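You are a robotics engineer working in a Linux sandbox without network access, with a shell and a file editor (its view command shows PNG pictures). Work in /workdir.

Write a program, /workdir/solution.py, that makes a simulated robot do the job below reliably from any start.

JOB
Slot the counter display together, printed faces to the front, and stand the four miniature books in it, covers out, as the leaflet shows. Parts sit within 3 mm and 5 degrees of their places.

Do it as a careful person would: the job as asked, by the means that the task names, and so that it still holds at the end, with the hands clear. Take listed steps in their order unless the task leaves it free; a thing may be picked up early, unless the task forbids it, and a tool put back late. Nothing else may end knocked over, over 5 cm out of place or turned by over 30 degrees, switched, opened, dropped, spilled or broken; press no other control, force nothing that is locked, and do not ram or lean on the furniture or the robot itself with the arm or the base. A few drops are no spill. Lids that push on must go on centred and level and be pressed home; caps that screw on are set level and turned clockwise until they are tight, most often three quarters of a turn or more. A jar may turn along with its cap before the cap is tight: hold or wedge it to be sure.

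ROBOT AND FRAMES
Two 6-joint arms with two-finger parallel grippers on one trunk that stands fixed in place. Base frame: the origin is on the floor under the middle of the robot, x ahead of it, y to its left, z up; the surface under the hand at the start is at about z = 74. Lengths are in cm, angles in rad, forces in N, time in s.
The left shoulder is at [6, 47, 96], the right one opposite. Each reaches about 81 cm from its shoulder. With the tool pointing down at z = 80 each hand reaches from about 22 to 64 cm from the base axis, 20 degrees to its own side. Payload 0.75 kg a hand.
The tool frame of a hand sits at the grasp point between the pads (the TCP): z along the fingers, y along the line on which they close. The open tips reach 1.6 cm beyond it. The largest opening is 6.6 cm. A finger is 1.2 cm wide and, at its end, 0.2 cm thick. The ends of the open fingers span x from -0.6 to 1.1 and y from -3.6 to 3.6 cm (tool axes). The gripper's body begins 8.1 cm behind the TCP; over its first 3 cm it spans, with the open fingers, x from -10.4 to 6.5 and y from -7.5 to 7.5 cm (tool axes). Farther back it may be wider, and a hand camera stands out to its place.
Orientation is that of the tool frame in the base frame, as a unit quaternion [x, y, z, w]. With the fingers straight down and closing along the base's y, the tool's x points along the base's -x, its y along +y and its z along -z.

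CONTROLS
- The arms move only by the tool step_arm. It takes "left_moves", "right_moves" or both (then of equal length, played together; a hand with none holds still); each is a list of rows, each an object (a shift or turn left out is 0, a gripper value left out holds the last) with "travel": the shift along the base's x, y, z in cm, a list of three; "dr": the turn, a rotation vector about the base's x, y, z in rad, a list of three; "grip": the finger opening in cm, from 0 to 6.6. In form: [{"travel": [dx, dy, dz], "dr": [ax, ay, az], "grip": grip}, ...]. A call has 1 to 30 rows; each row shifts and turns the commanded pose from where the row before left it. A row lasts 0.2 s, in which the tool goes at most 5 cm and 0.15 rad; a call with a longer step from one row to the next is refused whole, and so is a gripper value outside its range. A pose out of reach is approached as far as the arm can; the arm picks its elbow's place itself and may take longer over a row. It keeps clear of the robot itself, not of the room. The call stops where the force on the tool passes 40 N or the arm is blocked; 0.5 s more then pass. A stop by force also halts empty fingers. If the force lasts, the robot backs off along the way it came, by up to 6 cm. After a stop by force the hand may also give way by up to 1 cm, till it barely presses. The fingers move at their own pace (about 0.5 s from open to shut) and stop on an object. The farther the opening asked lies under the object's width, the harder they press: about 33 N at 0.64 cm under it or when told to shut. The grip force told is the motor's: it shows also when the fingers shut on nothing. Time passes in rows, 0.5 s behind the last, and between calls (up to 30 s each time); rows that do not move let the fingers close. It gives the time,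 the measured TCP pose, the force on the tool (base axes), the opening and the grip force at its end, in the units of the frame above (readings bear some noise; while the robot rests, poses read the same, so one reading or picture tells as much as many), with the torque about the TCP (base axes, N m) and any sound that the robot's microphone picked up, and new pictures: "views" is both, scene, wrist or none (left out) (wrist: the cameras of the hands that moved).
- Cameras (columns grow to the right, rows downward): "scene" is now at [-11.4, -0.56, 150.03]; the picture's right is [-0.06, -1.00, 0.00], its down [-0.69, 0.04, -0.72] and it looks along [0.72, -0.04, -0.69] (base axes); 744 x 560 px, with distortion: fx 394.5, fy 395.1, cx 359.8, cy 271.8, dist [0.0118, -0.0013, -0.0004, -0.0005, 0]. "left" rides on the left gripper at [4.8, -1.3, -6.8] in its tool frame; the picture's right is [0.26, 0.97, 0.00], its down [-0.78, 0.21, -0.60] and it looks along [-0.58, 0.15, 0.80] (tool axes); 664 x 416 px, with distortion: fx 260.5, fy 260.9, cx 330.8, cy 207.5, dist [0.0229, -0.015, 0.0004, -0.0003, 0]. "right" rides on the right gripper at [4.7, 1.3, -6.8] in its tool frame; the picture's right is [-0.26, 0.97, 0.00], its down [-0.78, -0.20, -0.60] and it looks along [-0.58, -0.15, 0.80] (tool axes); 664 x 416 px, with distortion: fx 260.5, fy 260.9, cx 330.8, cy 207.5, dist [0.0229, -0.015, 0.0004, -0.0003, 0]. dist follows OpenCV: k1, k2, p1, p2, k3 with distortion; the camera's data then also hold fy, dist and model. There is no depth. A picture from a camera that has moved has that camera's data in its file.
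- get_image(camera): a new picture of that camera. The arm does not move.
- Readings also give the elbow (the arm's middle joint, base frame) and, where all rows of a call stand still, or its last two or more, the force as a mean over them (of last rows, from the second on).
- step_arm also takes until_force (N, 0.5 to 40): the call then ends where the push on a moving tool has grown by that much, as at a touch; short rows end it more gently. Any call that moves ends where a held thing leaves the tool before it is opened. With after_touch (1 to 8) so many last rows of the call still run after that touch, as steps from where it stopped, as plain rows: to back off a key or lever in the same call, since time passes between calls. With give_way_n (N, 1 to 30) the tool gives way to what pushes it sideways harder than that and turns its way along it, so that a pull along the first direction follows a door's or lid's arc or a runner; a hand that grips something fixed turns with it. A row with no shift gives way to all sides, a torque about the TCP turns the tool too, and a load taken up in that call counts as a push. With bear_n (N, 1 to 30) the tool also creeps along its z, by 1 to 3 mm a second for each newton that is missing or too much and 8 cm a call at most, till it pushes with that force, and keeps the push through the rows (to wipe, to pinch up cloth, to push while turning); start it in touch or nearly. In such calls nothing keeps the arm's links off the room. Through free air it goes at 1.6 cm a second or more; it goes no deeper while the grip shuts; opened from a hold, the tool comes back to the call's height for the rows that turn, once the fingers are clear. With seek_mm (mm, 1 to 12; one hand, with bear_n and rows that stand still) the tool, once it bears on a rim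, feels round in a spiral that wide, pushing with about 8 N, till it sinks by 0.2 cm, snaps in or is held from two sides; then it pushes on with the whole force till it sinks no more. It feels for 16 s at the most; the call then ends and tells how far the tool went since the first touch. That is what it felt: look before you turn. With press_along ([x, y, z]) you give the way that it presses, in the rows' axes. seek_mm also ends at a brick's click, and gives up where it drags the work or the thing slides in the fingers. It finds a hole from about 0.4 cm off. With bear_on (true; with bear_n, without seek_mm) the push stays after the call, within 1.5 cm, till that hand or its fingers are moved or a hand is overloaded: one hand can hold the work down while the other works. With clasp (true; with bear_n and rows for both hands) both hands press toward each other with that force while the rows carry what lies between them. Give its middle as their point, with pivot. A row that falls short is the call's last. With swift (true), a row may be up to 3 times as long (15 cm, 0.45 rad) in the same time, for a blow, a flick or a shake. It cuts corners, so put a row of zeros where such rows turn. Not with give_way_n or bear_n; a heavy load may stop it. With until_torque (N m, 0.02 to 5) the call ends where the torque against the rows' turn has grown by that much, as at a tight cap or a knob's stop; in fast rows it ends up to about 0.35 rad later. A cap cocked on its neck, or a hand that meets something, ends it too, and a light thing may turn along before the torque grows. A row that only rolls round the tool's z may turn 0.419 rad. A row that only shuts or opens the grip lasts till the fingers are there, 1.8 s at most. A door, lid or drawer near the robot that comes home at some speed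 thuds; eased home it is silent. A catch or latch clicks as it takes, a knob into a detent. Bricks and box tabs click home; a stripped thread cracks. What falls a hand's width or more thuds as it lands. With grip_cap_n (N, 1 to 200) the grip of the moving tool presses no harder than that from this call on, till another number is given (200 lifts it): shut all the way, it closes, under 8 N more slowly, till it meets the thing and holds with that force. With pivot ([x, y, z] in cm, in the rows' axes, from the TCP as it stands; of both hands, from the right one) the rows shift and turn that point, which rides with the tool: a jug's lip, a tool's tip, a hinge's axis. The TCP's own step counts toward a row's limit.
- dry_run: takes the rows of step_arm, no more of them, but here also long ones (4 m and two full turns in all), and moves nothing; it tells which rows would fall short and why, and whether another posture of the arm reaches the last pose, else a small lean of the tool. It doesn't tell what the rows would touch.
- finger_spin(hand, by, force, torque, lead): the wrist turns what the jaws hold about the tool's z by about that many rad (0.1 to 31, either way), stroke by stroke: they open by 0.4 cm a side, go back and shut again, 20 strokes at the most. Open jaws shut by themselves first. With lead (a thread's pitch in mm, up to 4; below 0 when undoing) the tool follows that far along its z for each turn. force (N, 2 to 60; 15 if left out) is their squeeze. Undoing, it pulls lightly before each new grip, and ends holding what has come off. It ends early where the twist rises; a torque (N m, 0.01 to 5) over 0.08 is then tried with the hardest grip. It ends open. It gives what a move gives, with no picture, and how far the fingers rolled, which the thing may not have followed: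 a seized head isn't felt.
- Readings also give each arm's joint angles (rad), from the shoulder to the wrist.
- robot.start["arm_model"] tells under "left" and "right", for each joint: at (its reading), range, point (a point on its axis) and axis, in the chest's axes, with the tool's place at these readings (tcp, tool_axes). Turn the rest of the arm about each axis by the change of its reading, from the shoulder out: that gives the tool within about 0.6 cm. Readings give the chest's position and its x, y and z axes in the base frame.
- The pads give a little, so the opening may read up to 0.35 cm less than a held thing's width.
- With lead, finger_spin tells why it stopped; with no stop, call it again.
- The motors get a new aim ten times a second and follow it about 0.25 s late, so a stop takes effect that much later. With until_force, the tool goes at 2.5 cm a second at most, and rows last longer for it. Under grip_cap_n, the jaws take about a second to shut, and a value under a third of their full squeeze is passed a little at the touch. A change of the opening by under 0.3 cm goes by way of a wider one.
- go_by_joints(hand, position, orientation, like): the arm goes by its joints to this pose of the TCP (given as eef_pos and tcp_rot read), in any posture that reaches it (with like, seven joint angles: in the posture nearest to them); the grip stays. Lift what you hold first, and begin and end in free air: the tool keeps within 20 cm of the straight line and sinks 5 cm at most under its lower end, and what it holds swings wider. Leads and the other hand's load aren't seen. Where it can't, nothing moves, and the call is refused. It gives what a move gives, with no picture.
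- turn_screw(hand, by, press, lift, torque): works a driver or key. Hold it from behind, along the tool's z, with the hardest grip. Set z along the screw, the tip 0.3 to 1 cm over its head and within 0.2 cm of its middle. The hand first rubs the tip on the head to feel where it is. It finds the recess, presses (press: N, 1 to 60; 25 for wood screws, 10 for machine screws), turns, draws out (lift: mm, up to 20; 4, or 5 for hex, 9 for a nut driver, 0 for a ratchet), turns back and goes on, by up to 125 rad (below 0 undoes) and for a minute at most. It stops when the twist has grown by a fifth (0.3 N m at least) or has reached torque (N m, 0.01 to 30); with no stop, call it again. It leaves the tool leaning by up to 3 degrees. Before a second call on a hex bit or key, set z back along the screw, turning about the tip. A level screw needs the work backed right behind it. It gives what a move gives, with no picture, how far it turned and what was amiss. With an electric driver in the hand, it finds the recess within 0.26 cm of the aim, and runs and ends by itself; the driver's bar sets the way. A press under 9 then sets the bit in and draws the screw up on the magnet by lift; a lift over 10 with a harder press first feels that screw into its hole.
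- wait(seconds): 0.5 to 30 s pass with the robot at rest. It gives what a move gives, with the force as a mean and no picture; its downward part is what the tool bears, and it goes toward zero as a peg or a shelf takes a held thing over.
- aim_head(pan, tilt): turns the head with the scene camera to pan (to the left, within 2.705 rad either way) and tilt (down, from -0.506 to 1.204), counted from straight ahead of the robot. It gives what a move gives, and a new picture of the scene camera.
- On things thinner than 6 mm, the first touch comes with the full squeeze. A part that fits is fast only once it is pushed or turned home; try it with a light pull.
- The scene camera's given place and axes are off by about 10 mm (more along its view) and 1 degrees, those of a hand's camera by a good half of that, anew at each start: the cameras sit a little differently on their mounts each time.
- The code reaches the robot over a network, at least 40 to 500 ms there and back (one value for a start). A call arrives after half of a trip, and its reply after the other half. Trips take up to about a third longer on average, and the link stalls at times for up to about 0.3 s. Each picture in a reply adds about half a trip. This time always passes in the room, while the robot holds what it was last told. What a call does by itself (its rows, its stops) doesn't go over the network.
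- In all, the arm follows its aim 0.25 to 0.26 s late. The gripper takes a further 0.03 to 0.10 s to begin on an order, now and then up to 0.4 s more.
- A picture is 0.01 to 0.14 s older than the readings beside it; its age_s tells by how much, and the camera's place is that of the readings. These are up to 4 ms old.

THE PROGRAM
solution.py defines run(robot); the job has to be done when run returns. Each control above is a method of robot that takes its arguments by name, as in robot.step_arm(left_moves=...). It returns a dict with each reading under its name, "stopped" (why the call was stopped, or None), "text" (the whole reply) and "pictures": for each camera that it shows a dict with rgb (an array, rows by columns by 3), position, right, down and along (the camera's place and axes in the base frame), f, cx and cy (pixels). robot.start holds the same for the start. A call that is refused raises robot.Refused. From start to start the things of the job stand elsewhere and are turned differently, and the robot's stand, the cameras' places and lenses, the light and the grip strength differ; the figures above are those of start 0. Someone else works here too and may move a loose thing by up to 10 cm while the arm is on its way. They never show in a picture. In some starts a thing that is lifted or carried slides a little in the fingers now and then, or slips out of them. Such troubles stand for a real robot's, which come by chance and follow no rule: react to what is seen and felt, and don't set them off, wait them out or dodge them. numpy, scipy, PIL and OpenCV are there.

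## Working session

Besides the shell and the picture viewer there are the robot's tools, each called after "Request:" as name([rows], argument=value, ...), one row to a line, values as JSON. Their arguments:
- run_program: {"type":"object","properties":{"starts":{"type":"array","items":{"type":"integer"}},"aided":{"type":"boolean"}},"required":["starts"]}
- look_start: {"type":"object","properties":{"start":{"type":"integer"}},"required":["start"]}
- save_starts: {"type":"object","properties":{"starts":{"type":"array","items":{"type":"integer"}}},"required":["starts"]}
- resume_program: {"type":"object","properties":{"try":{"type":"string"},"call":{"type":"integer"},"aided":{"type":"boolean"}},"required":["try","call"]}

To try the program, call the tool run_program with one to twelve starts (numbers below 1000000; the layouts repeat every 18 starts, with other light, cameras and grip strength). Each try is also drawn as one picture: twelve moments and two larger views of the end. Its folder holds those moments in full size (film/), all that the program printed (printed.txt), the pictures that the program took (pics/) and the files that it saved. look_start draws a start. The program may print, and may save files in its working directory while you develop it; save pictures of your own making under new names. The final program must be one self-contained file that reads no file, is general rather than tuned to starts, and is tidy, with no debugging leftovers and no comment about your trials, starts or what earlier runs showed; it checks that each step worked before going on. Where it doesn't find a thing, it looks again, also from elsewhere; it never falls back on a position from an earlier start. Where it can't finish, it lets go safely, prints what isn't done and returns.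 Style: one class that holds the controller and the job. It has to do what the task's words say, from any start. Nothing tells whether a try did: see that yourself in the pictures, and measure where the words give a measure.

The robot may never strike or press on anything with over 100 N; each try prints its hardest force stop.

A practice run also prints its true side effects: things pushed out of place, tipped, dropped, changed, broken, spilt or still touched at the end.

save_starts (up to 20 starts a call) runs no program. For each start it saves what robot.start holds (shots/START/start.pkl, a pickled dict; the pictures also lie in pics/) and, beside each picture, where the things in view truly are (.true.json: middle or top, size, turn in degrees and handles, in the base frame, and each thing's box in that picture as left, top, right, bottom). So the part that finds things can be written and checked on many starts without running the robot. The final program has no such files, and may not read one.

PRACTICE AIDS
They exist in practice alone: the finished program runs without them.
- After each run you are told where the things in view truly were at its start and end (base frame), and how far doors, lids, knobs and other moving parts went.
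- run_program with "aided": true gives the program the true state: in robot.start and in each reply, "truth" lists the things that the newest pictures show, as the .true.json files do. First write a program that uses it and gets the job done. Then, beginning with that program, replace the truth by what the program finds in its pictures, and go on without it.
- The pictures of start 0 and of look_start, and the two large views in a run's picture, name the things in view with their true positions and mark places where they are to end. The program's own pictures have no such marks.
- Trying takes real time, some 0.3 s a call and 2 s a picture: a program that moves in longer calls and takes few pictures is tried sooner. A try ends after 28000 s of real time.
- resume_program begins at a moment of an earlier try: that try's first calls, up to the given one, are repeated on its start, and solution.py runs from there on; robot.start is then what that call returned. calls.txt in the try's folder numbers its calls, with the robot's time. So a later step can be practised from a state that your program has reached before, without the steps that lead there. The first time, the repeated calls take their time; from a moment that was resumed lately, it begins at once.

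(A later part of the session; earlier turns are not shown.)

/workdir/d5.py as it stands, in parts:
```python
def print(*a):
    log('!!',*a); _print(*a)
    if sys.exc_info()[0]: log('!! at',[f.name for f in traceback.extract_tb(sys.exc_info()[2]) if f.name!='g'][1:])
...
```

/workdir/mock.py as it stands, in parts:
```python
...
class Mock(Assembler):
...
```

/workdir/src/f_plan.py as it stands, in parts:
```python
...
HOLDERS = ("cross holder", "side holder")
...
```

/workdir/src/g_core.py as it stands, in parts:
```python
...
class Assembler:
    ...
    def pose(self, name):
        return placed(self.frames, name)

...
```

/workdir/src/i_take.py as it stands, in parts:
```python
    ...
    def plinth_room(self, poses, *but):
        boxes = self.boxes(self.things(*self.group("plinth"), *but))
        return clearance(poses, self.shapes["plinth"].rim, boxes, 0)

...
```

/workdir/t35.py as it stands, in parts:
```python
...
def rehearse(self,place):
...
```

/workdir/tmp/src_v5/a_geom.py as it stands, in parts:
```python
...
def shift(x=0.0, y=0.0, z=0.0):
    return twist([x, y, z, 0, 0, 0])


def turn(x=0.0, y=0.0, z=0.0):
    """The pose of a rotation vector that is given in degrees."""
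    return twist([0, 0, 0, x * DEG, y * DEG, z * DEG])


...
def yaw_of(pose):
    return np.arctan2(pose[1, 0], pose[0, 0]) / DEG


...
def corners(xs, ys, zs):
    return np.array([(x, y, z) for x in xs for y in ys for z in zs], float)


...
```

```bash
cd /workdir; cat src/h_stock.py src/i_take.py
```

```text
    # ------------------------------------------------------------ taking stock

    def inspect(self, name, *cameras):
        """Looks at a thing and at what it stands in or goes into, and tells whether it is about where it was."""
        views, root = self.look(*cameras), lineage(self.frames, name)[-1]
        names = list(dict.fromkeys([name] + self.group("plinth" if root in HANDS else root)))
        others = [other for other in self.things(*names) if "scene" in cameras and (
            other in STANDS or np.linalg.norm(difference(self.pose(other), self.pose(name))[:2]) < 18)]
        return any(name in self.refit(views, names, others, scale).shown for scale in (1, 3))

    def calibrate(self):
        """Finds how each hand's camera sits, from the outline of its fingers."""
        for hand in self.hands.values():
            first = develop(self.robot.start["pictures"][hand.name])
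            first.camera, first.aside, first.gap = hand.eye, 2.0, self.robot.start[hand.name + "_finger_gap"]
            result = fit(self.frames, [first, *self.look(hand.name)], [hand.name],
                         {hand.eye: spread(0.5, 0.5, 0.5, 0.45, 0.45, 0.45)}, (1, 0.4, 0.15))
            if result.share[hand.name] < 0.4:
                raise RuntimeError(f"the {hand.name} camera does not show its fingers")

    def anchor(self, views, names):
        """Fits all three cameras to the things, and then shifts the whole to where the hands are read."""
        read = np.array([self.pose(name)[:2, 3] for name in HANDS]) @ [1, 1j]
        fit(self.frames, views[:1], names, {"scene": spread(1, 1, 1.5, 1, 1, 1), **{name: self.doubt(name) for name in names}})
        for name, view in zip(HANDS, views[1:]):
            fit(self.frames, [view], names, {name: spread(1.2, 1.2, 0.6, 2, 2, 2)}, (1, 0.5, 0.2))
        result = fit(self.frames, views, names, {**dict.fromkeys(("scene",) + HANDS, 2 * HAND_DOUBT),
                                                 **{name: self.doubt(name) for name in names}})
        seen = np.array([self.pose(name)[:2, 3] for name in HANDS]) @ [1, 1j]
        angle = np.angle((read[0] - read[1]) / (seen[0] - seen[1]))
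        move = read.mean() - seen.mean() * np.exp(1j * angle)
        for part in self.frames.values():
            if part.parent is None:
                part.pose = twist([move.real, move.imag, 0, 0, 0, angle]) @ part.pose
        for name in HANDS:
            self.learn_offsets(self.hands[name], result.sigma[name])

    def seek(self, name, views):
        """Searches for a thing near where it was and then everywhere, if need be from other places."""
        x, y = self.pose(name)[:2, 3] if name in self.frames else (0, 0)
        for side in (14, 34, None):
            if x > 0 and self.find(name, views, (x - 12, x + 12), (y - 12, y + 12)) or self.find(name, views):
                self.refit(views, self.group(name), self.things(*self.group(name)))
                return views
            if side is None:
                raise RuntimeError(f"the {name} is not to be seen")
            for hand in self.hands.values():
                if not hand.held:
                    self.watch(hand, [(42, side * hand.side, TABLE_Z)], 180 - 50 * hand.side, 55, 36)
            views = self.look("scene", *HANDS)
            self.refit(views, [stand for stand in STANDS if stand != name])

    def survey(self):
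        """Finds everything, and how the cameras truly sit.  Each new try looks with the head turned otherwise."""
        self.frames.pop("scene", None)
        self.note(self.robot.aim_head(pan=(0.0, 0.2, -0.2)[self.setbacks % 3], tilt=0.85 + 0.1 * (self.setbacks % 2)))
        for hand in self.hands.values():
            here = self.pose(hand.name)
            self.slide(hand, shift(-2, 3 * hand.side, max(0, 102 - here[2, 3])) @ here, 2, OPEN)
        for hand in self.hands.values():
            self.park(hand)
        self.calibrate()
        self.front = table_front(*self.look("scene"), self.pose("scene"))
        views = self.look("scene", *HANDS)
        for name in STANDS:
            if not self.find(name, views[:1], ys=RANGES[name]):
                raise RuntimeError(f"the {name} is not to be seen")
        self.anchor(views, list(STANDS + CARDS))
        for name in ("step",) + BOOKS:
            if not self.find(name, views):
                views = self.seek(name, views)
        self.refit(views, self.things())

    def take_stock(self):
        """Stands back, and searches anew for whatever is no longer where it was."""
        for hand in self.hands.values():
            if not hand.held:
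                self.park(hand)
        views = self.look("scene", *HANDS)
        names = sorted(self.things(), key=lambda name: name not in HOLDERS)
        result = self.refit(views, names)
        for name in names:
            if self.frames[name].parent is None and result.count[name] >= 10 and name not in result.shown:
                views = self.seek(name, views)

    # ------------------------------------------------------------ taking and letting go

    def hand_room(self, hand, poses, gap, boxes):
        """How far the arm is from its limits, and the hand from the boxes, at poses of the tool."""
        (angles, room), boxes = self.angles_for(hand, poses), boxes + BODY
        return room, np.minimum.reduce([clearance(poses, HAND_SKIN, boxes) - 0.3, clearance(poses, finger_skin(gap), boxes),
                                        forearm_room(hand.arm, angles, boxes) - 0.5])

    def choose(self, hand, name, goal, entries=(LIFT,), ways=None):
        """The best grasp for taking a part and setting it down at the goal.  A cost over 100 rules it out.

        entries are poses that the part passes, in the goal's axes.  After a trouble, grasps that are
        not yet tried come first.  The step's ends are alike, so its own axes may be turned round."""
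        boxes = self.boxes(self.things(name))
        best, halves = Record(cost=np.inf), (0, 180) if name == "step" and self.frames[name].parent is None else (0,)
        for (cost, *grips), half in product(ways or grasps(name, self.shapes[name]), halves):
            key = name, grips[0].tobytes()
            cost += 1.5 * self.grasps_used[key] * bool(self.setbacks)
            for place, passes, grip, gap in zip((self.pose(name) @ turn(z=half), goal), ((LIFT,), entries), grips, OPENINGS[name]):
                if cost < best.cost:
                    poses = place @ np.array([grip, grip @ shift(z=-APPROACH), *(pose @ grip for pose in passes)])
                    room, clear = (values.min() for values in self.hand_room(hand, poses, gap, boxes))
                    cost += max(3 - room, 0) + 3 * max(1.5 - room, 0) + 4 * max(0.8 - clear, 0)
                    cost += 100 * (room < 0.3 or clear < 0.1)
            if cost < best.cost:
                best = Record(cost=cost, taking=grips[0], carrying=grips[1], half=half, key=key)
        self.frames[name].pose = self.frames[name].pose @ turn(z=best.half)
        return best

    def expect(self, name, *cameras):
        before = self.pose(name)
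        if not self.inspect(name, *cameras) or abs(difference(self.pose(name), before)[5]) > 25 * DEG:
            raise RuntimeError(f"the {name} is not where it was")
        if self.gone:
            raise RuntimeError(f"the {min(self.gone)} is no longer in its place")

    def reach(self, hand, name, grasp, gap, depth, slack):
        """Brings the open fingers to a grasp on a thing, looking on the way.

        depth is how far before the grasp the fingertips pass the thing's outside."""
        def tool(back):
            return self.pose(name) @ grasp @ shift(z=-back)

        self.travel(hand, tool(APPROACH), gap)
        self.expect(name, hand.name, "scene")
        near = min(depth + 0.6, APPROACH - RUN_UP)
        self.stroke(hand, tool(near + RUN_UP), tool(near))
        self.expect(name, hand.name, "scene")
        if np.any(self.miss(hand, tool(near), [(0, 0, TIP)], tool(0)) > slack):
            self.settle(hand, tool(near + RUN_UP), tool(near), slack)
        self.stroke(hand, tool(near + RUN_UP), tool(0), free=False)

    def holding(self, hand, name):
        """Whether the shut fingers stand as far apart as they do on this part."""
        width = 0.3 if name in CARDS else 5.6 if name in BOOKS else 4.0
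        return max(0.4 * width, width - 0.5) < hand.gap < width + 0.3

    def take(self, hand, name, grasp):
        """Grasps a part and lifts it out of its place."""
        if grasp.cost > 100:
            raise RuntimeError(f"there is no way to grasp the {name}")
        shape = self.shapes[name]
        self.grasps_used[grasp.key] += 1
        depth = min((shape.high[2] - carry(grasp.taking, [0, 0, TIP])[2]) / -grasp.taking[2, 2], 3.3)
        self.reach(hand, name, grasp.taking, OPENINGS[name][0], depth, (0.25, 0.15, 0.3))
        self.set_gap(hand, 0.0)
        if not self.holding(hand, name):
            self.let_go(hand, OPENINGS[name][0])
            raise RuntimeError(f"the fingers missed the {name}")
        rise = shift(*self.pose(name)[:3, 2] * 2.5)
        hand.held = name
        self.frames[hand.hold].pose = shift(z=TIP - 0.3)
        self.frames[name].parent = hand.hold
        self.frames[name].pose = inverse(grasp.carrying @ self.frames[hand.hold].pose)
        self.slide(hand, rise @ self.pose(hand.name), 0.6, free=False)

    def tool_for(self, hand, pose):
        """The pose of the tool that puts the held part at this pose."""
        return pose @ inverse(self.pose(hand.held)) @ self.pose(hand.name)

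    def let_go(self, hand, gap, parent=None):
        """Opens the fingers and draws them back."""
        self.send(hand, [hand.aim, self.slack_aim(hand)])
        if hand.held:
            attach(self.frames, hand.held, parent)
        hand.held = hand.errand = None
        self.set_gap(hand, gap)
        self.slide(hand, self.pose(hand.name) @ shift(z=-APPROACH), 1.0, free=False)

    def put(self, hand, goal):
        """Stands the held part at a free place."""
        name, hand.errand = hand.held, goal
        self.travel(hand, self.tool_for(hand, shift(z=3) @ goal))
        self.expect(name, hand.name, "scene")
        for height in (1, -0.15):
            self.stroke(hand, self.tool_for(hand, shift(z=2.5) @ goal), self.tool_for(hand, shift(z=height) @ goal), free=height > 0)
        self.let_go(hand, OPEN)
        self.stand_upright(name, goal[2, 3])

    def stand_upright(self, name, height):
        """Notes that a part has come to stand level at this height."""
        middle = self.frames[name].pose @ shift(z=self.shapes[name].high[2] / 2)
        self.frames[name].pose = shift(*middle[:2, 3], height) @ turn(z=yaw_of(middle))

    def free_places(self, name, yaws):
        """Places on level ground where a part could stand, the nearest first."""
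        shape, here = self.shapes[name], self.pose(name)[:3, 3]
        spots = here + corners(np.arange(-20, 21, 2), np.arange(-20, 21, 2), [0])
        spots = spots[(spots[:, 0] > max(30, self.front + shape.high[0] + 1.5)) & (spots[:, 0] < 56)]
        spots[:, 2] = self.ground(spots)
        poses = np.array([shift(*spot) @ turn(z=yaw) for spot in spots[np.argsort(np.hypot(*(spots - here)[:, :2].T))] for yaw in yaws])
        base = corners(*zip(shape.low, shape.high))
        level = np.array([np.ptp(self.ground(carry(pose, base))) == 0 for pose in poses])
        return poses[level & (clearance(shift(z=1.3) @ poses, shape.rim, self.boxes(self.things(name)), 0) > 1.2)]

    def set_aside(self, hand):
        """Stands the held part at the nearest free place where the hand has room."""
        goals = self.free_places(hand.held, yaw_of(self.pose(hand.held)) + np.array([0, -30, 30, -60, 60]))
        for goal in goals:
            poses = self.tool_for(hand, np.array([goal, shift(z=3) @ goal]))
            if np.min(self.hand_room(hand, np.vstack([poses, poses @ shift(z=-APPROACH)]), OPEN, self.boxes(self.things()))) > 1.5:
                return self.put(hand, goal)
        raise RuntimeError(f"there is no free place for the {hand.held}")

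    # ------------------------------------------------------------ the plinth

    def plinth_room(self, poses, *but):
        boxes = self.boxes(self.things(*self.group("plinth"), *but))
        return clearance(poses, self.shapes["plinth"].rim, boxes, 0)

    def work_place(self):
        """Where the plinth is best worked on: near but well on the table, between the holders, and facing the left arm."""
        near = max(36, self.front + SUPPORT)
        spots = corners(near + np.array([0, 1.5, 3]), np.arange(-22, 16, 0.5), [TABLE_Z])
        poses = np.array([shift(*spot) @ turn(z=WORK_YAW) for spot in spots])
        merit = 4 * np.minimum(self.plinth_room(poses, "step"), 2.6) - np.abs(spots - [near, -6, TABLE_Z]) @ [0.3, 0.3, 0]
        return poses[np.argmax(merit)]

    def plinth_path(self, goal):
        """The roomiest of a few ways to push the plinth over the table to the goal."""
        start = self.pose("plinth")
        x, y, yaw = *start[:2, 3], yaw_of(start)
        paths = []
        for stops in ([(*goal[:2, 3], yaw)], [(x, goal[1, 3], yaw), (*goal[:2, 3], yaw)], [], [(x, goal[1, 3], yaw_of(goal))]):
            poses = [start] + [shift(a, b, TABLE_Z) @ turn(z=angle) for a, b, angle in stops] + [goal]
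            path = np.vstack([line(a, b, 1.0) for a, b in zip(poses, poses[1:])])
            room = self.plinth_room(path, "step")
            paths.append((np.maximum(2 - room, 0).dot(np.maximum(2 - room, 0)) + 0.02 * len(path), path))
        return min(paths, key=lambda entry: entry[0])[1]

    def shelve_step(self):
        """Takes the step out of the plinth's way, to a free place on the cross panels' holder."""
        hand = self.hands["right"]
        self.take(hand, "step", self.choose(hand, "step", self.pose("cross holder") @ SHELF))
        self.put(hand, self.pose("cross holder") @ SHELF)

    def drag(self, path):
        """Pinches an end of the plinth, one fingertip in its slot, and takes it along the path as far as the arm can."""
        start, boxes, gap = self.pose("plinth"), self.boxes(self.things("plinth")), 2.9
        best = (0, None)
        for hand, end, along, tilt, across in product(self.hands.values(), (1, -1), (0, -4, 4), (0, -20, 20), (90, -90)):
            grasp = pinch((end * (7.6 + gap / 2), along, 1.5), tilt, 0, across=across)
            poses = np.array([start, *path]) @ grasp
            angles, room = self.angles_for(hand, poses)
            able = ((np.minimum(room, self.angles_for(hand, poses @ shift(z=-APPROACH))[1]) > 1.5)
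                    & (np.abs(np.diff(angles, axis=0, prepend=angles[:1])).max(1) < 1))
            cost = abs(along) / 2 + abs(tilt) / 4
            if np.append(able, False).argmin() - cost + 10 > best[0]:
                for back in (0, APPROACH):
                    able &= self.hand_room(hand, poses @ shift(z=-back), gap, boxes)[1] > 0.8
                count = np.append(able, False).argmin() - 1
                merit = count - cost + 10 * (count == len(path))
                if count > 0 and merit > best[0]:
                    best = merit, (hand, grasp, count)
        if best[1] is None:
            raise RuntimeError("the plinth cannot be reached")
        hand, grasp, count = best[1]
        self.reach(hand, "plinth", grasp, gap, 0.5, (0.4, 0.09, 0.25))
        if self.miss(hand, self.pose("plinth") @ grasp, [(0, 0, TIP)], start)[2] < 0.3:
            self.set_gap(hand, 0.0)
        if 1.9 < hand.gap < 2.6 and np.abs(difference(self.pose("plinth"), start)[:3]).max() < 1.5:
            moves = path[:count] @ inverse(self.pose("plinth"))
            self.play(hand, self.path_for(hand, shift(z=0.1) @ moves @ self.pose(hand.name)), free=False)
            self.frames["plinth"].pose = path[count - 1]
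        self.let_go(hand, 2.7)
        self.expect("plinth", hand.name, "scene")

    def set_plinth(self):
        """Brings the plinth to where both hands reach all of it."""
        for _ in range(6):
            goal = self.work_place()
            off = difference(goal, self.pose("plinth"))
            if np.hypot(*off[:2]) < 1.5 and abs(off[5]) < 6 * DEG:
                return
            path = self.plinth_path(goal)
            shelved = np.linalg.norm(difference(self.pose("cross holder") @ SHELF, self.pose("step"))[:3]) < 1.5
            if not shelved and clearance(path, self.shapes["plinth"].rim, self.boxes(["step"]), 0).min() < 2.5:
                self.shelve_step()
            else:
                self.drag(path)
        raise RuntimeError("the plinth does not come to its place")
```

```bash
cd /workdir; cat src/j_fit.py src/k_books.py src/l_job.py src/z_run.py; cat t35.py mock.py
```

```text
    # ------------------------------------------------------------ fitting the parts in

    def seat(self, name):
        return self.pose("plinth") @ SEATS[name]

    def worker(self, name):
        return self.hands["left" if name in SIDES + BOOKS else "right"]

    def stand_by(self, hand, name, grasp):
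        """Takes the other hand to where it sees a part go into its seat."""
        seat, entry = self.seat(name), GATES[name][0]
        tools = [shift(z=rise) @ seat @ grasp @ shift(z=-back) for rise, back in ((0, 0), (entry + 2, 0), (0, APPROACH))]
        wide = min(self.shapes[name].high[0], 7.5)
        points = carry(seat, corners(np.linspace(-wide, wide, 5), [0], np.linspace(entry * 0.4, entry + 3, 3)))
        azimuth = yaw_of(self.pose("plinth")) - (90 if hand.name == "right" else 0) + (0, -25, 25)[self.setbacks % 3]
        self.watch(self.other(hand), points, azimuth, busy=self.angles_for(hand, np.array(tools))[0])

    def foot(self, hand):
        """The two ends of the held part's foot, in the tool's axes."""
        wide = min(self.shapes[hand.held].high[0], 7.5)
        return carry(inverse(self.pose(hand.name)) @ self.pose(hand.held), [(-wide, 0, 0), (wide, 0, 0)])

    def offsets(self, name):
        """How far the two ends of a part's foot are from their places, in the seat's axes."""
        wide = min(self.shapes[name].high[0], 7.5)
        ends = np.array([(-wide, 0, 0), (wide, 0, 0)])
        return carry(inverse(self.seat(name)) @ self.pose(name), ends) - ends

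    def berth(self, name, height):
        """The pose at this height over its seat in which a part is in line with those that stand there.

        The middle panel keeps a little to the front till it has passed the step's edge."""
        seat = self.seat(name)
        if name == "header":
            back = inverse(seat) @ self.pose("back")
            return seat @ shift(-back[0, 3]) @ back @ shift(z=15 + height)
        if name not in CROSSES + ("step",):
            return seat @ shift(z=height)
        crossing = (SEATS[name][1, 3], 0, min(height, GATES[name][0]) + 1.4)
        left, right = (carry(inverse(seat) @ self.pose(side), crossing) for side in SIDES)
        middle = (left + right)[:2] / 2 - [0, 0.12 * (name == "middle" and height > 5)]
        return seat @ shift(*middle, height) @ turn(z=np.arctan2(*(right - left)[1::-1]) / DEG)

    def over(self, hand, height):
        return self.tool_for(hand, self.berth(hand.held, height))

    def height(self, name):
        """How high over its seat the higher end of a part's foot is."""
        return self.offsets(name)[:, 2].max()

    def astray(self, hand):
        """How far the held part's foot is out of line, along and across."""
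        level = self.offsets(hand.held)[:, 2].mean()
        return self.miss(hand, self.over(hand, level), self.foot(hand), self.seat(hand.held))[:2]

    def line_up(self, hand, start, height):
        """Brings the held part into line at this height, as both hands' cameras see it."""
        name = hand.held
        slack = np.array(SLACKS[name])
        for _ in range(3):
            self.settle(hand, self.over(hand, start), self.over(hand, height), [*slack, 0.3], self.foot(hand), self.seat(name))
            self.expect(name, *HANDS)
            if np.all(self.astray(hand) < slack + 0.1) and np.ptp(self.offsets(name)[:, 2]) < 0.3:
                return

    def push(self, hand, start, end, aside=(0, 0)):
        """Lowers the held part in one stroke, and works it down where it catches on an edge."""
        name, middle = hand.held, self.foot(hand).mean(0)
        aim = shift(*self.seat(name)[:2, :2] @ aside)
        self.stroke(hand, aim @ self.over(hand, start), aim @ self.over(hand, end), middle, free=False)
        for radius in (0.25, 0.35):
            if self.height(name) > end + 0.25 and np.all(self.astray(hand) < 0.42):
                self.wiggle(hand, middle, radius, 0.2)
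        self.expect(name, *HANDS)

    def thread(self, hand):
        """Takes the held part through each of the narrow places over its seat."""
        name, ceiling = hand.held, np.inf
        for gate in GATES[name]:
            for attempt in range(7):
                start = min(gate + 0.45 + RUN_UP, max(ceiling, gate + 1.2))
                if self.height(name) < gate - 0.3:
                    break
                if attempt == 6:
                    raise RuntimeError(f"the {name} does not go in")
                if attempt or gate == GATES[name][0]:
                    self.line_up(hand, start, gate + 0.45)
                else:
                    start = self.height(name)
                self.push(hand, start, gate - 0.6)
            ceiling = gate - 0.4

    def sidle(self, hand):
        """Takes the step in between the sides, which may lean.

        It goes in askew, so that one back corner comes first and eases its side outward."""
        middle = (inverse(self.seat("step")) @ self.berth("step", 10))[0, 3]
        way = (-1 if middle > 0 else 1) * (-1) ** self.setbacks

        def tool(aside, height, yaw):
            return self.tool_for(hand, self.seat("step") @ shift(middle + way * aside, 0, height) @ turn(z=way * yaw) @ shift(y=-2))

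        self.settle(hand, tool(-0.5, 14.6, 6), tool(-0.5, 13, 6), 0.22, self.foot(hand), self.seat("step"))
        self.expect("step", *HANDS)
        for stops in ([(-0.5, 10.9, 6)], [(0.4, 10.9, 6), (0.4, 8.7, 6)], [(-middle * way, 7.8, 0)]):
            for stop in stops:
                self.slide(hand, tool(*stop), 0.35, free=False)
            self.expect("step", *HANDS)
            if self.height("step") > stops[-1][1] + 0.85:
                raise RuntimeError("the step does not go in")

    def entering(self, name):
        """Whether a part is over its seat and between the others."""
        offsets = self.offsets(name)
        return np.abs(offsets[:, :2]).max() < 3.5 and offsets[:, 2].min() < GATES[name][0] + 1

    def porch(self, name):
        """Where a part waits before it goes in, in its seat's axes."""
        return shift(0, -2 * (name not in CARDS), GATES[name][0] + 2)

    def grasp_for(self, name):
        entries = [self.porch(name) @ turn(z=yaw) for yaw in ((-7, 7) if name == "step" else (0,))]
        return self.choose(self.worker(name), name, self.seat(name) @ shift(z=DROPS.get(name, 0)), entries)

    def cramped(self, hand):
        """Whether the held part has slid so far in the fingers that the hand has no room at its seat."""
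        tool = self.over(hand, DROPS.get(hand.held, 0))
        return np.min(self.hand_room(hand, tool[None], OPENINGS[hand.held][1], self.boxes(self.things()))) < -0.15

    def fetch(self, name):
        """Takes a part and holds it over its seat."""
        hand = self.worker(name)
        if hand.held and name not in CARDS and self.cramped(hand):
            self.set_aside(hand)
        if not hand.held:
            grasp = self.grasp_for(name)
            self.stand_by(hand, name, grasp.carrying)
            self.take(hand, name, grasp)
        if not self.entering(name):
            self.travel(hand, self.tool_for(hand, self.seat(name) @ self.porch(name)))
        self.stand_by(hand, name, inverse(self.pose(name)) @ self.pose(hand.name))
        self.expect(name, *HANDS)
        if name not in CARDS and self.cramped(hand):
            raise RuntimeError(f"the {name} has slid in the fingers")
        return hand

    def lower(self, hand):
        """Takes the held part from its last narrow place down to its seat.  A cross panel may slide the last of the way by itself."""
        name = hand.held
        if name in CARDS:
            self.push(hand, self.height(name), DROPS.get(name, -0.1))
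        else:
            if self.height(name) > 3:
                self.slide(hand, self.over(hand, 2), 0.6, free=False)
            self.line_up(hand, 2, 0.5)
            aside = np.zeros(2)
            for attempt in range(5):
                self.push(hand, 2, -0.1, aside)
                if np.linalg.norm(self.offsets(name).mean(0)[:2] * ((0.6, 1.3) if name == "step" else 1)) < 0.12 + 0.015 * attempt:
                    break
                aside -= 0.6 * self.offsets(name).mean(0)[:2]
        if self.height(name) > (min(GATES[name][-1] - 0.6, 3) if name in CROSSES else 0.4):
            raise RuntimeError(f"the {name} does not go home")

    def land(self, name):
        """Looks whether a card that was let go over its seat has slid home or still hangs."""
        views, found = self.look(*HANDS), []
        for pose in (SEATS[name], self.frames[name].pose):
            self.frames[name].pose = pose
            result = self.refit(views, self.group("plinth"))
            found.append((result.share[name], self.frames[name].pose))
        self.frames[name].pose = max(found, key=lambda entry: entry[0])[1]

    def fault(self, name):
        """How far (cm) a part that has been let go is from its place; 5 degrees count as 0.3."""
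        if self.frames[name].parent != "plinth":
            return np.inf
        offsets = self.offsets(name)
        if name in CARDS:
            return max(0.8 * self.height(name), abs(offsets[:, 0].mean()) * (name == "header"))
        if name == "step":
            return np.abs(offsets * [0.8, 1.2, 0.8]).max()
        return max(np.linalg.norm(offsets.mean(0)), 0.06 * abs(wrap(yaw_of(self.pose(name)) - yaw_of(self.seat(name)))))

    def seated(self, name):
        """Whether a part is in its place.  After each try, less is asked of it."""
        return self.fault(name) < min(0.145 + 0.035 * self.tries[name] + 0.05 * (name in CARDS), 0.3)

    def fit_in(self, name):
        """Puts a part in its place, and looks whether it stays there."""
        if self.tries[name] >= 5:
            raise RuntimeError(f"the {name} does not stay in its place")
        hand = self.fetch(name)
        if name != "step":
            self.thread(hand)
        elif self.height(name) > 7:
            self.sidle(hand)
        self.lower(hand)
        self.let_go(hand, OPENINGS[name][1], "plinth")
        self.tries[name] += 1
        if name not in CARDS:
            self.stand_upright(name, SEATS[name][2, 3])
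        elif self.height(name) > 0.6:
            self.land(name)
        self.expect(name, *HANDS)
        self.setbacks = 0

    def tick_off(self, name):
        """Counts a part as done.  One that stands in slots can do no more than lean."""
        self.done.append(name)
        if name in SIDES + CROSSES:
            self.frames[name].pose = SEATS[name] @ turn(x=rotvec(inverse(SEATS[name]) @ self.frames[name].pose)[0] / DEG)

    # ------------------------------------------------------------ the books

    def check_facing(self, name):
        """Looks at a book's narrow sides till it is plain which of them is the spine."""
        hand = self.worker(name)
        for side in (1, -1):
            if self.votes[name] < 0.5:
                pose = self.pose(name) @ turn(z=0 if self.pose(name)[1, 0] * side > 0 else 180)
                self.watch(hand, carry(pose, corners([2.9], [0], [2, 4, 6, 8])), yaw_of(pose))
                if not self.inspect(name, hand.name, "scene"):
                    raise RuntimeError(f"the {name} is not where it was")

    def turn_book(self, names):
        """Stands one of these books so that it can be taken from the side of its cover."""
        best = Record(cost=100)
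        for name in names:
            hand, first = self.worker(name), self.frames[name].pose
            ways = grasps(name, self.shapes[name], (-10, 10, 0, -25, 25), 2.3)
            if self.choose(hand, name, first, ways=ways).cost > best.cost:
                continue
            for number, goal in enumerate(self.free_places(name, (-100, -125))[:40]):
                self.frames[name].pose = goal
                cost = self.grasp_for(name).cost + number / 10
                self.frames[name].pose = first
                if cost < best.cost:
                    grasp = self.choose(hand, name, goal, ways=ways)
                    if cost + grasp.cost < best.cost:
                        best = Record(cost=cost + grasp.cost, name=name, grasp=grasp, goal=goal)
        if best.cost == 100:
            raise RuntimeError("none of the books can be reached")
        self.take(hand, best.name, best.grasp)
        self.put(hand, best.goal)
        self.expect(best.name, hand.name, "scene")

    def next_book(self, names):
        """The book that is easiest to put in, the left ones first.  Where none can be as it stands, one is turned."""
        for name in names:
            self.check_facing(name)
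        for _ in range(4):
            costs = [self.grasp_for(name).cost + 0.3 * SEATS[name][0, 3] + 1.1 - 3 * bool(self.frames[name].parent) for name in names]
            if min(costs) < 90:
                return names[np.argmin(costs)]
            self.turn_book([name for name in names if self.frames[name].parent is None])
        raise RuntimeError("none of the books can be reached")

    def review(self):
        """Looks at the books once more from above their covers, and takes those off the list that have moved."""
        hand, plinth = self.hands["left"], self.pose("plinth")
        tops = np.vstack([carry(self.seat(name), corners([-2.8, 2.8], [-1.1], [8.3])) for name in BOOKS])
        self.watch(hand, tops, yaw_of(plinth) - 90 + (0, -20, 20)[self.setbacks % 3], 50, 17)
        unseen = {name for name in BOOKS if not self.inspect(name, *HANDS)}
        self.gone = self.gone - set(BOOKS) | unseen
        if self.gone:
            raise RuntimeError(f"the {min(self.gone)} is not to be seen in its place")
        self.done = [name for name in self.done if name not in BOOKS or self.fault(name) < 0.25 or self.seated(name)]

    # ------------------------------------------------------------ the job

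    def assemble(self):
        """Goes on with the leaflet's steps from where they stand."""
        for hand in self.hands.values():
            if hand.errand is not None:
                self.put(hand, hand.errand)
        if not self.done and not self.hands["left"].held:
            self.set_plinth()
        while True:
            waiting = [name for name in ORDER if name not in self.done]
            if not waiting:
                self.review()
                if len(self.done) == len(ORDER):
                    return
            elif seated := [name for name in waiting if self.seated(name)]:
                self.tick_off(seated[0])
            else:
                self.fit_in(self.hands["left"].held or self.next_book(waiting) if waiting[0] in BOOKS else waiting[0])

    def recover(self):
        """Takes the hands out of the work after a trouble, and looks how things stand."""
        self.note(self.robot.wait(seconds=1))
        for hand in self.hands.values():
            if hand.held and not self.holding(hand, hand.held):
                self.let_go(hand, OPENINGS[hand.held][1], "plinth" if self.entering(hand.held) else None)
            elif hand.held and self.entering(hand.held):
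                rise = GATES[hand.held][0] + 2 - self.offsets(hand.held)[:, 2].min()
                self.slide(hand, shift(z=rise) @ self.pose(hand.name), 0.6, free=False)
            elif self.room_along(hand, hand.angles, self.boxes(self.things()))[0] < 0.6:
                self.slide(hand, shift(z=3) @ self.pose(hand.name) @ shift(z=0 if hand.held else -2), 0.6, free=False)
        self.take_stock()

    def withdraw(self):
        """Sets down whatever is still held, and takes the hands clear."""
        for hand in self.hands.values():
            with suppress(RuntimeError, self.robot.Refused):
                if hand.held:
                    self.set_aside(hand)
                self.park(hand)

    def work(self):
        """Does the whole job, goes on after troubles, and says how it ended."""
        surveyed = False
        for _ in range(25):
            try:
                if not surveyed:
                    self.survey()
                    surveyed, self.setbacks = True, 0
                else:
                    self.recover()
                self.assemble()
                break
            except (RuntimeError, self.robot.Refused) as trouble:
                print("Trouble:", trouble)
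                self.setbacks += 1
                if self.setbacks > 6:
                    break
        self.withdraw()
        missing = [name for name in ORDER if name not in self.done or name in self.gone]
        print("Not in place: " + ", ".join(missing) if missing else "The display is assembled and the books are in it.")


def run(robot):
    Assembler(robot).work()
from mock import *
def rehearse(self,place):
    before = {name: (part.parent, part.pose) for name, part in self.frames.items()}
    self.frames["plinth"].pose, cost = place, []
    self.frames["step"].pose=self.pose("cross holder")@SHELF
    for name in ORDER[:7]:
        cost.append(self.grasp_for(name).cost)
        self.frames[name].parent, self.frames[name].pose = "plinth", SEATS[name]
    for name, (parent, pose) in before.items():
        self.frames[name].parent, self.frames[name].pose = parent, pose
    return np.array(cost)
for n in map(int,sys.argv[1:]):
    m=Mock(n); print('layout',n,m.front)
    for x in sorted({max(36,m.front+s) for s in (5,6.5,8.5)}):
        for yaw in (-128,-135,-142,-149,-156):
            spots=corners([x],np.arange(-22,16,.5),[74]); poses=np.array([shift(*s)@turn(z=yaw) for s in spots]); room=m.plinth_room(poses,'step')
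            i=np.argmax(4*np.minimum(room,2.2)-.3*np.abs(spots[:,1]+6)*(np.abs(spots[:,1]-(m.pose(HOLDERS[0])[1,3]+m.pose(HOLDERS[1])[1,3])/2)<8)-99*(np.abs(spots[:,1]-(m.pose(HOLDERS[0])[1,3]+m.pose(HOLDERS[1])[1,3])/2)>=8)); t=time.time(); c=rehearse(m,poses[i])
            print('  ',x,spots[i,1],yaw,'room %.1f'%room[i],c.round(1),'%.1f  %.1fs'%(c.sum(),time.time()-t))
"""kinematic dry run of the plan on the true layouts"""
exec(open('/workdir/rp.py').read().split("if __name__")[0])
def truth_frames(things):
    fr={}
    for t in things:
        n=t['name']
        if 'book' in n: k=n.split()[0]; yaw=t['yaw']+90
        elif n in NAMES and NAMES[n] in STANDS+('step',): k=NAMES[n]; yaw=t['yaw']
        else: continue
        fr[k]=frame(shift(*t['centre'])@turn(z=yaw)@shift(z=-t['size'][2]/2),None,SH[k])
    for c,(h,p) in RACKS.items(): fr[c]=frame(p,h,SH[c])
    return fr
import collections; T=collections.Counter()
class Mock(Assembler):
    def __init__(s,n):
        d=pickle.load(open(f'/workdir/shots/{n}/start.pkl','rb'))
        super().__init__(Record(start=d,Refused=ValueError)); s.rows=0; s.pics=0; s.out=[]
        s.frames.update(truth_frames(json.load(open(f'/workdir/shots/{n}/pics/000_scene.true.json'))['things']))
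        s.votes=dict.fromkeys(s.votes,9.); s.front=22.5 if n in(7,9) else 32.5 if n in(1,4,8,10,11,14) else 27.5
        for h in s.hands.values():
            v=develop(d['pictures'][h.name]); s.lenses[h.name]=Record(size=v.size,focal=v.focal,centre=v.centre,dist=v.dist)
            s.play(h,s.angles_for(h,shift(32,38*h.side,101)@turn(z=-62*h.side)@turn(y=-33)@DOWN)[0])
    def play(s,h,path,gap=None,free=True):
        s.rows+=len(path)+3; h.angles=path[-1]; h.gap=h.gap if gap is None else gap; s.frames[h.name].pose=s.tool_at(h,h.angles)[0]
    def send(s,h,aims,gap=None): s.rows+=len(aims)+2
    def stroke(s,h,start,end,*a,**k):
        s.play(h,s.path_for(h,[start,*line(start,end,.28)]))
    def route(s,*a):
        t=time.time(); r=super().route(*a); T['route']+=time.time()-t; return r
    def turn_book(s,n): s.out.append('TURN'); super().turn_book(n)
    def put(s,h,g):
        s.out.append('put %s %.0f'%((g[:2,3]-s.pose(h.held)[:2,3]).round(),yaw_of(g))); super().put(h,g)
    def expect(s,name,*c):
        s.inspect(name); s.pics+=len(c)
        if s.frames[name].parent=='plinth': s.frames[name].pose=SEATS[name]
    def land(s,n): pass
    def set_gap(s,h,g): h.gap=g if g>0 else s.width
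    def inspect(s,name,*c,**k):
        s.width=2.3 if name=='plinth' else 4 if name=='step' else 5.6 if name in BOOKS else .25; return True
    def choose(s,hand,name,*a,**k):
        t=time.time(); g=super().choose(hand,name,*a,**k); T['choose']+=time.time()-t; return g
    def take(s,hand,name,g):
        s.out.append('%s:%.1f t%.0f'%(name[:4],g.cost,np.arccos(-g.taking[2,2])/DEG)); super().take(hand,name,g)
    def drag(s,path):
        y=yaw_of(s.pose('plinth')); super().drag(path); s.out.append('drag %.0f r%.1f'%(wrap(yaw_of(s.pose('plinth'))-y),s.plinth_room(path).min()))
if __name__=='__main__':
    import traceback
    for n in map(int,sys.argv[2:] or range(18)):
        m=Mock(n); t=time.time()
        try: exec(sys.argv[1])
        except RuntimeError as e: m.out.append('FAIL %s @%s'%(e,[f.name for f in traceback.extract_tb(e.__traceback__)][2:]))
        print(n,m.pose('plinth')[:2,3],'%.0fs %dp %.0fcpu'%(m.rows*.2,m.pics,time.time()-t),' | '.join(m.out))
```

```bash
cd /workdir; cat > t36.py <<'E'
from mock import *
exec(open('/workdir/t35.py').read().split("for n in")[0].split("\n",1)[1])
for n in map(int,sys.argv[1:]):
    m=Mock(n); mid=(m.pose(HOLDERS[0])[1,3]+m.pose(HOLDERS[1])[1,3])/2; print('layout',n,m.front,'mid %.1f'%mid,m.pose('plinth')[:2,3],round(yaw_of(m.pose('plinth'))))
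    for x in max(36,m.front+6.5)+np.array([0,1,2] if m.front>30 else [0,2]):
        for yaw in (-148,):
            spots=corners([x],mid+np.arange(-8,8.1,.5),[74]); poses=np.array([shift(*s)@turn(z=yaw) for s in spots]); room=m.plinth_room(poses,'step')
            i=np.argmax(4*np.minimum(room,2.2)-.3*np.abs(spots[:,1]+6)); t=time.time(); c=rehearse(m,poses[i])
            print('  ',x,'%.1f'%spots[i,1],yaw,'room %.1f'%room[i],'reach %.1f'%np.hypot(x-6,spots[i,1]+47),c.round(1),'%.1f'%(c.sum()))
E
(python3 t36.py 0 1 2 3 4 5 6 7 8 > tmp/o1 &) ; python3 t36.py 9 10 11 12 13 14 15 16 17 > tmp/o2; sleep 8; cat tmp/o1 tmp/o2
```

```text
layout 0 27.5 mid -3.6 [55.6  0.5] 172
   36 -6.1 -148 room 3.0 reach 50.7 [1.2 1.2 0.7 1.5 0.  2.2 0. ] 6.8
   38 -6.1 -148 room 2.5 reach 51.9 [1.2 1.2 0.7 1.5 0.  2.2 0.3] 7.1
layout 1 32.5 mid 3.3 [56.9  3. ] 85
   39.0 0.8 -148 room 2.2 reach 58.1 [0.8 0.8 1.9 5.5 1.4 2.6 0.7] 13.7
   40.0 1.8 -148 room 2.5 reach 59.5 [0.8 0.7 2.9 5.5 1.4 3.  0.7] 14.9
   41.0 2.3 -148 room 2.4 reach 60.5 [0.8 0.7 3.2 5.  2.  3.  1. ] 15.8
layout 2 27.5 mid 1.1 [55.7  5.1] 103
   36 -3.4 -148 room 2.4 reach 53.0 [0.8 0.8 0.7 0.8 0.  2.2 0.3] 5.7
   38 -2.4 -148 room 2.2 reach 54.9 [0.8 0.8 0.7 0.8 0.3 2.3 0.3] 6.0
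layout 3 27.5 mid -14.0 [ 48.7 -12.1] -24
   36 -9.0 -148 room 2.4 reach 48.4 [1.2 1.6 0.7 0.  0.  2.2 0. ] 5.7
   38 -9.0 -148 room 2.2 reach 49.7 [1.6 1.6 0.7 0.3 0.  2.2 0. ] 6.4
layout 4 32.5 mid -12.2 [ 46.2 -12.7] 173
   39.0 -9.7 -148 room 2.3 reach 49.8 [1.6 1.6 1.  6.3 0.  2.2 0. ] 12.7
   40.0 -10.2 -148 room 2.6 reach 50.1 [1.6 1.8 1.  6.4 0.  2.2 0.3] 13.4
   41.0 -10.2 -148 room 2.4 reach 50.8 [2.1 2.2 1.  6.6 0.  2.2 0.3] 14.5
layout 5 27.5 mid -8.2 [47.7 -5.4] 22
   36 -6.2 -148 room 2.9 reach 50.6 [1.2 1.2 0.7 1.1 0.  2.2 0. ] 6.4
   38 -6.2 -148 room 3.0 reach 51.9 [1.2 1.2 0.7 1.1 0.  2.2 0.3] 6.7
layout 6 27.5 mid -3.8 [53.1 -3.4] -61
   36 -6.2 -148 room 4.0 reach 50.6 [1.2 1.2 0.7 1.  0.  2.2 0. ] 6.3
   38 -6.2 -148 room 4.0 reach 51.8 [1.2 1.2 0.7 1.  0.  2.2 0.3] 6.6
layout 7 22.5 mid -8.6 [49.1 -9.2] -114
   36 -6.1 -148 room 3.9 reach 50.7 [1.2 1.2 0.7 0.3 0.  2.2 0. ] 5.6
   38 -6.1 -148 room 3.8 reach 51.9 [1.2 1.2 0.7 0.3 0.  2.2 0.3] 6.0
layout 8 32.5 mid -2.8 [46.6 -2.2] -87
   39.0 -6.2 -148 room 3.5 reach 52.4 [1.2 1.2 0.7 6.8 0.4 2.2 0.3] 12.9
   40.0 -6.2 -148 room 3.1 reach 53.1 [1.4 1.2 0.7 6.8 0.4 2.2 0.3] 13.0
   41.0 -6.2 -148 room 2.9 reach 53.7 [1.6 1.6 1.  6.8 0.4 2.2 0.3] 14.0
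layout 9 22.5 mid -1.2 [48.4 -0.6] 148
   36 -3.7 -148 room 2.4 reach 52.7 [0.8 0.8 0.7 0.3 0.  2.2 0.3] 5.2
   38 -3.7 -148 room 2.3 reach 53.8 [1.2 1.2 0.7 0.7 0.3 2.2 0.3] 6.6
layout 10 32.5 mid 2.2 [46.4  3.2] -139
   39.0 -1.8 -148 room 2.6 reach 55.9 [0.8 0.8 1.3 5.7 0.3 2.6 0.5] 12.0
   40.0 -1.8 -148 room 2.5 reach 56.5 [1.2 0.8 1.4 5.7 0.3 2.6 0.7] 12.7
   41.0 -1.8 -148 room 2.4 reach 57.1 [1.2 1.  1.8 5.7 0.3 2.6 0.7] 13.3
layout 11 32.5 mid -2.9 [46.5 -1.7] -157
   39.0 -5.9 -148 room 3.4 reach 52.7 [1.2 1.2 0.7 1.5 0.3 2.2 0.3] 7.5
   40.0 -5.9 -148 room 2.9 reach 53.3 [1.2 1.2 0.7 1.7 0.3 2.2 0.3] 7.6
   41.0 -5.9 -148 room 2.4 reach 53.9 [1.6 1.4 0.9 1.9 0.3 2.2 0.3] 8.6
layout 12 27.5 mid 0.5 [47.3  0. ] 40
   36 -6.0 -148 room 3.6 reach 50.8 [1.2 1.2 0.7 2.6 0.  2.2 0. ] 7.9
   38 -6.0 -148 room 3.1 reach 52.0 [1.2 1.2 0.7 2.6 0.  2.2 0.3] 8.2
layout 13 27.5 mid 5.4 [42.6  9.1] -7
   36 3.9 -148 room 2.5 reach 59.1 [0.4 0.4 2.9 1.  1.3 3.  0.7] 9.7
   38 3.9 -148 room 2.5 reach 60.2 [0.4 0.4 3.2 1.  1.9 3.  1. ] 11.0
layout 14 32.5 mid 3.8 [54.1  4.6] -179
   39.0 3.3 -148 room 1.9 reach 60.2 [0.8 0.4 3.1 1.5 1.9 3.  1. ] 11.8
   40.0 3.8 -148 room 1.6 reach 61.2 [0.8 0.4 4.  1.5 2.7 3.  1. ] 13.5
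   41.0 3.8 -148 room 1.4 reach 61.7 [0.8 0.4 4.8 1.5 3.  3.2 1. ] 14.7
layout 15 27.5 mid -3.4 [37.5 -5.6] 93
   36 -5.9 -148 room 3.0 reach 50.8 [1.2 1.2 0.7 0.5 0.  2.2 0. ] 5.8
   38 -5.9 -148 room 2.6 reach 52.0 [1.2 1.2 0.7 0.5 0.  2.2 0.3] 6.1
layout 16 27.5 mid -1.7 [53.8 -1.2] -63
   36 -3.2 -148 room 2.5 reach 53.1 [0.8 0.8 0.7 1.  0.  2.2 0.3] 5.8
   38 -3.2 -148 room 2.3 reach 54.2 [1.  0.9 0.7 1.  0.3 2.2 0.3] 6.4
layout 17 27.5 mid -3.8 [52.5 -5. ] -62
   36 -6.2 -148 room 4.0 reach 50.6 [1.2 1.2 0.7 1.3 0.  2.2 0. ] 6.6
   38 -6.2 -148 room 4.0 reach 51.8 [1.2 1.2 0.7 1.3 0.  2.2 0.3] 6.9
```

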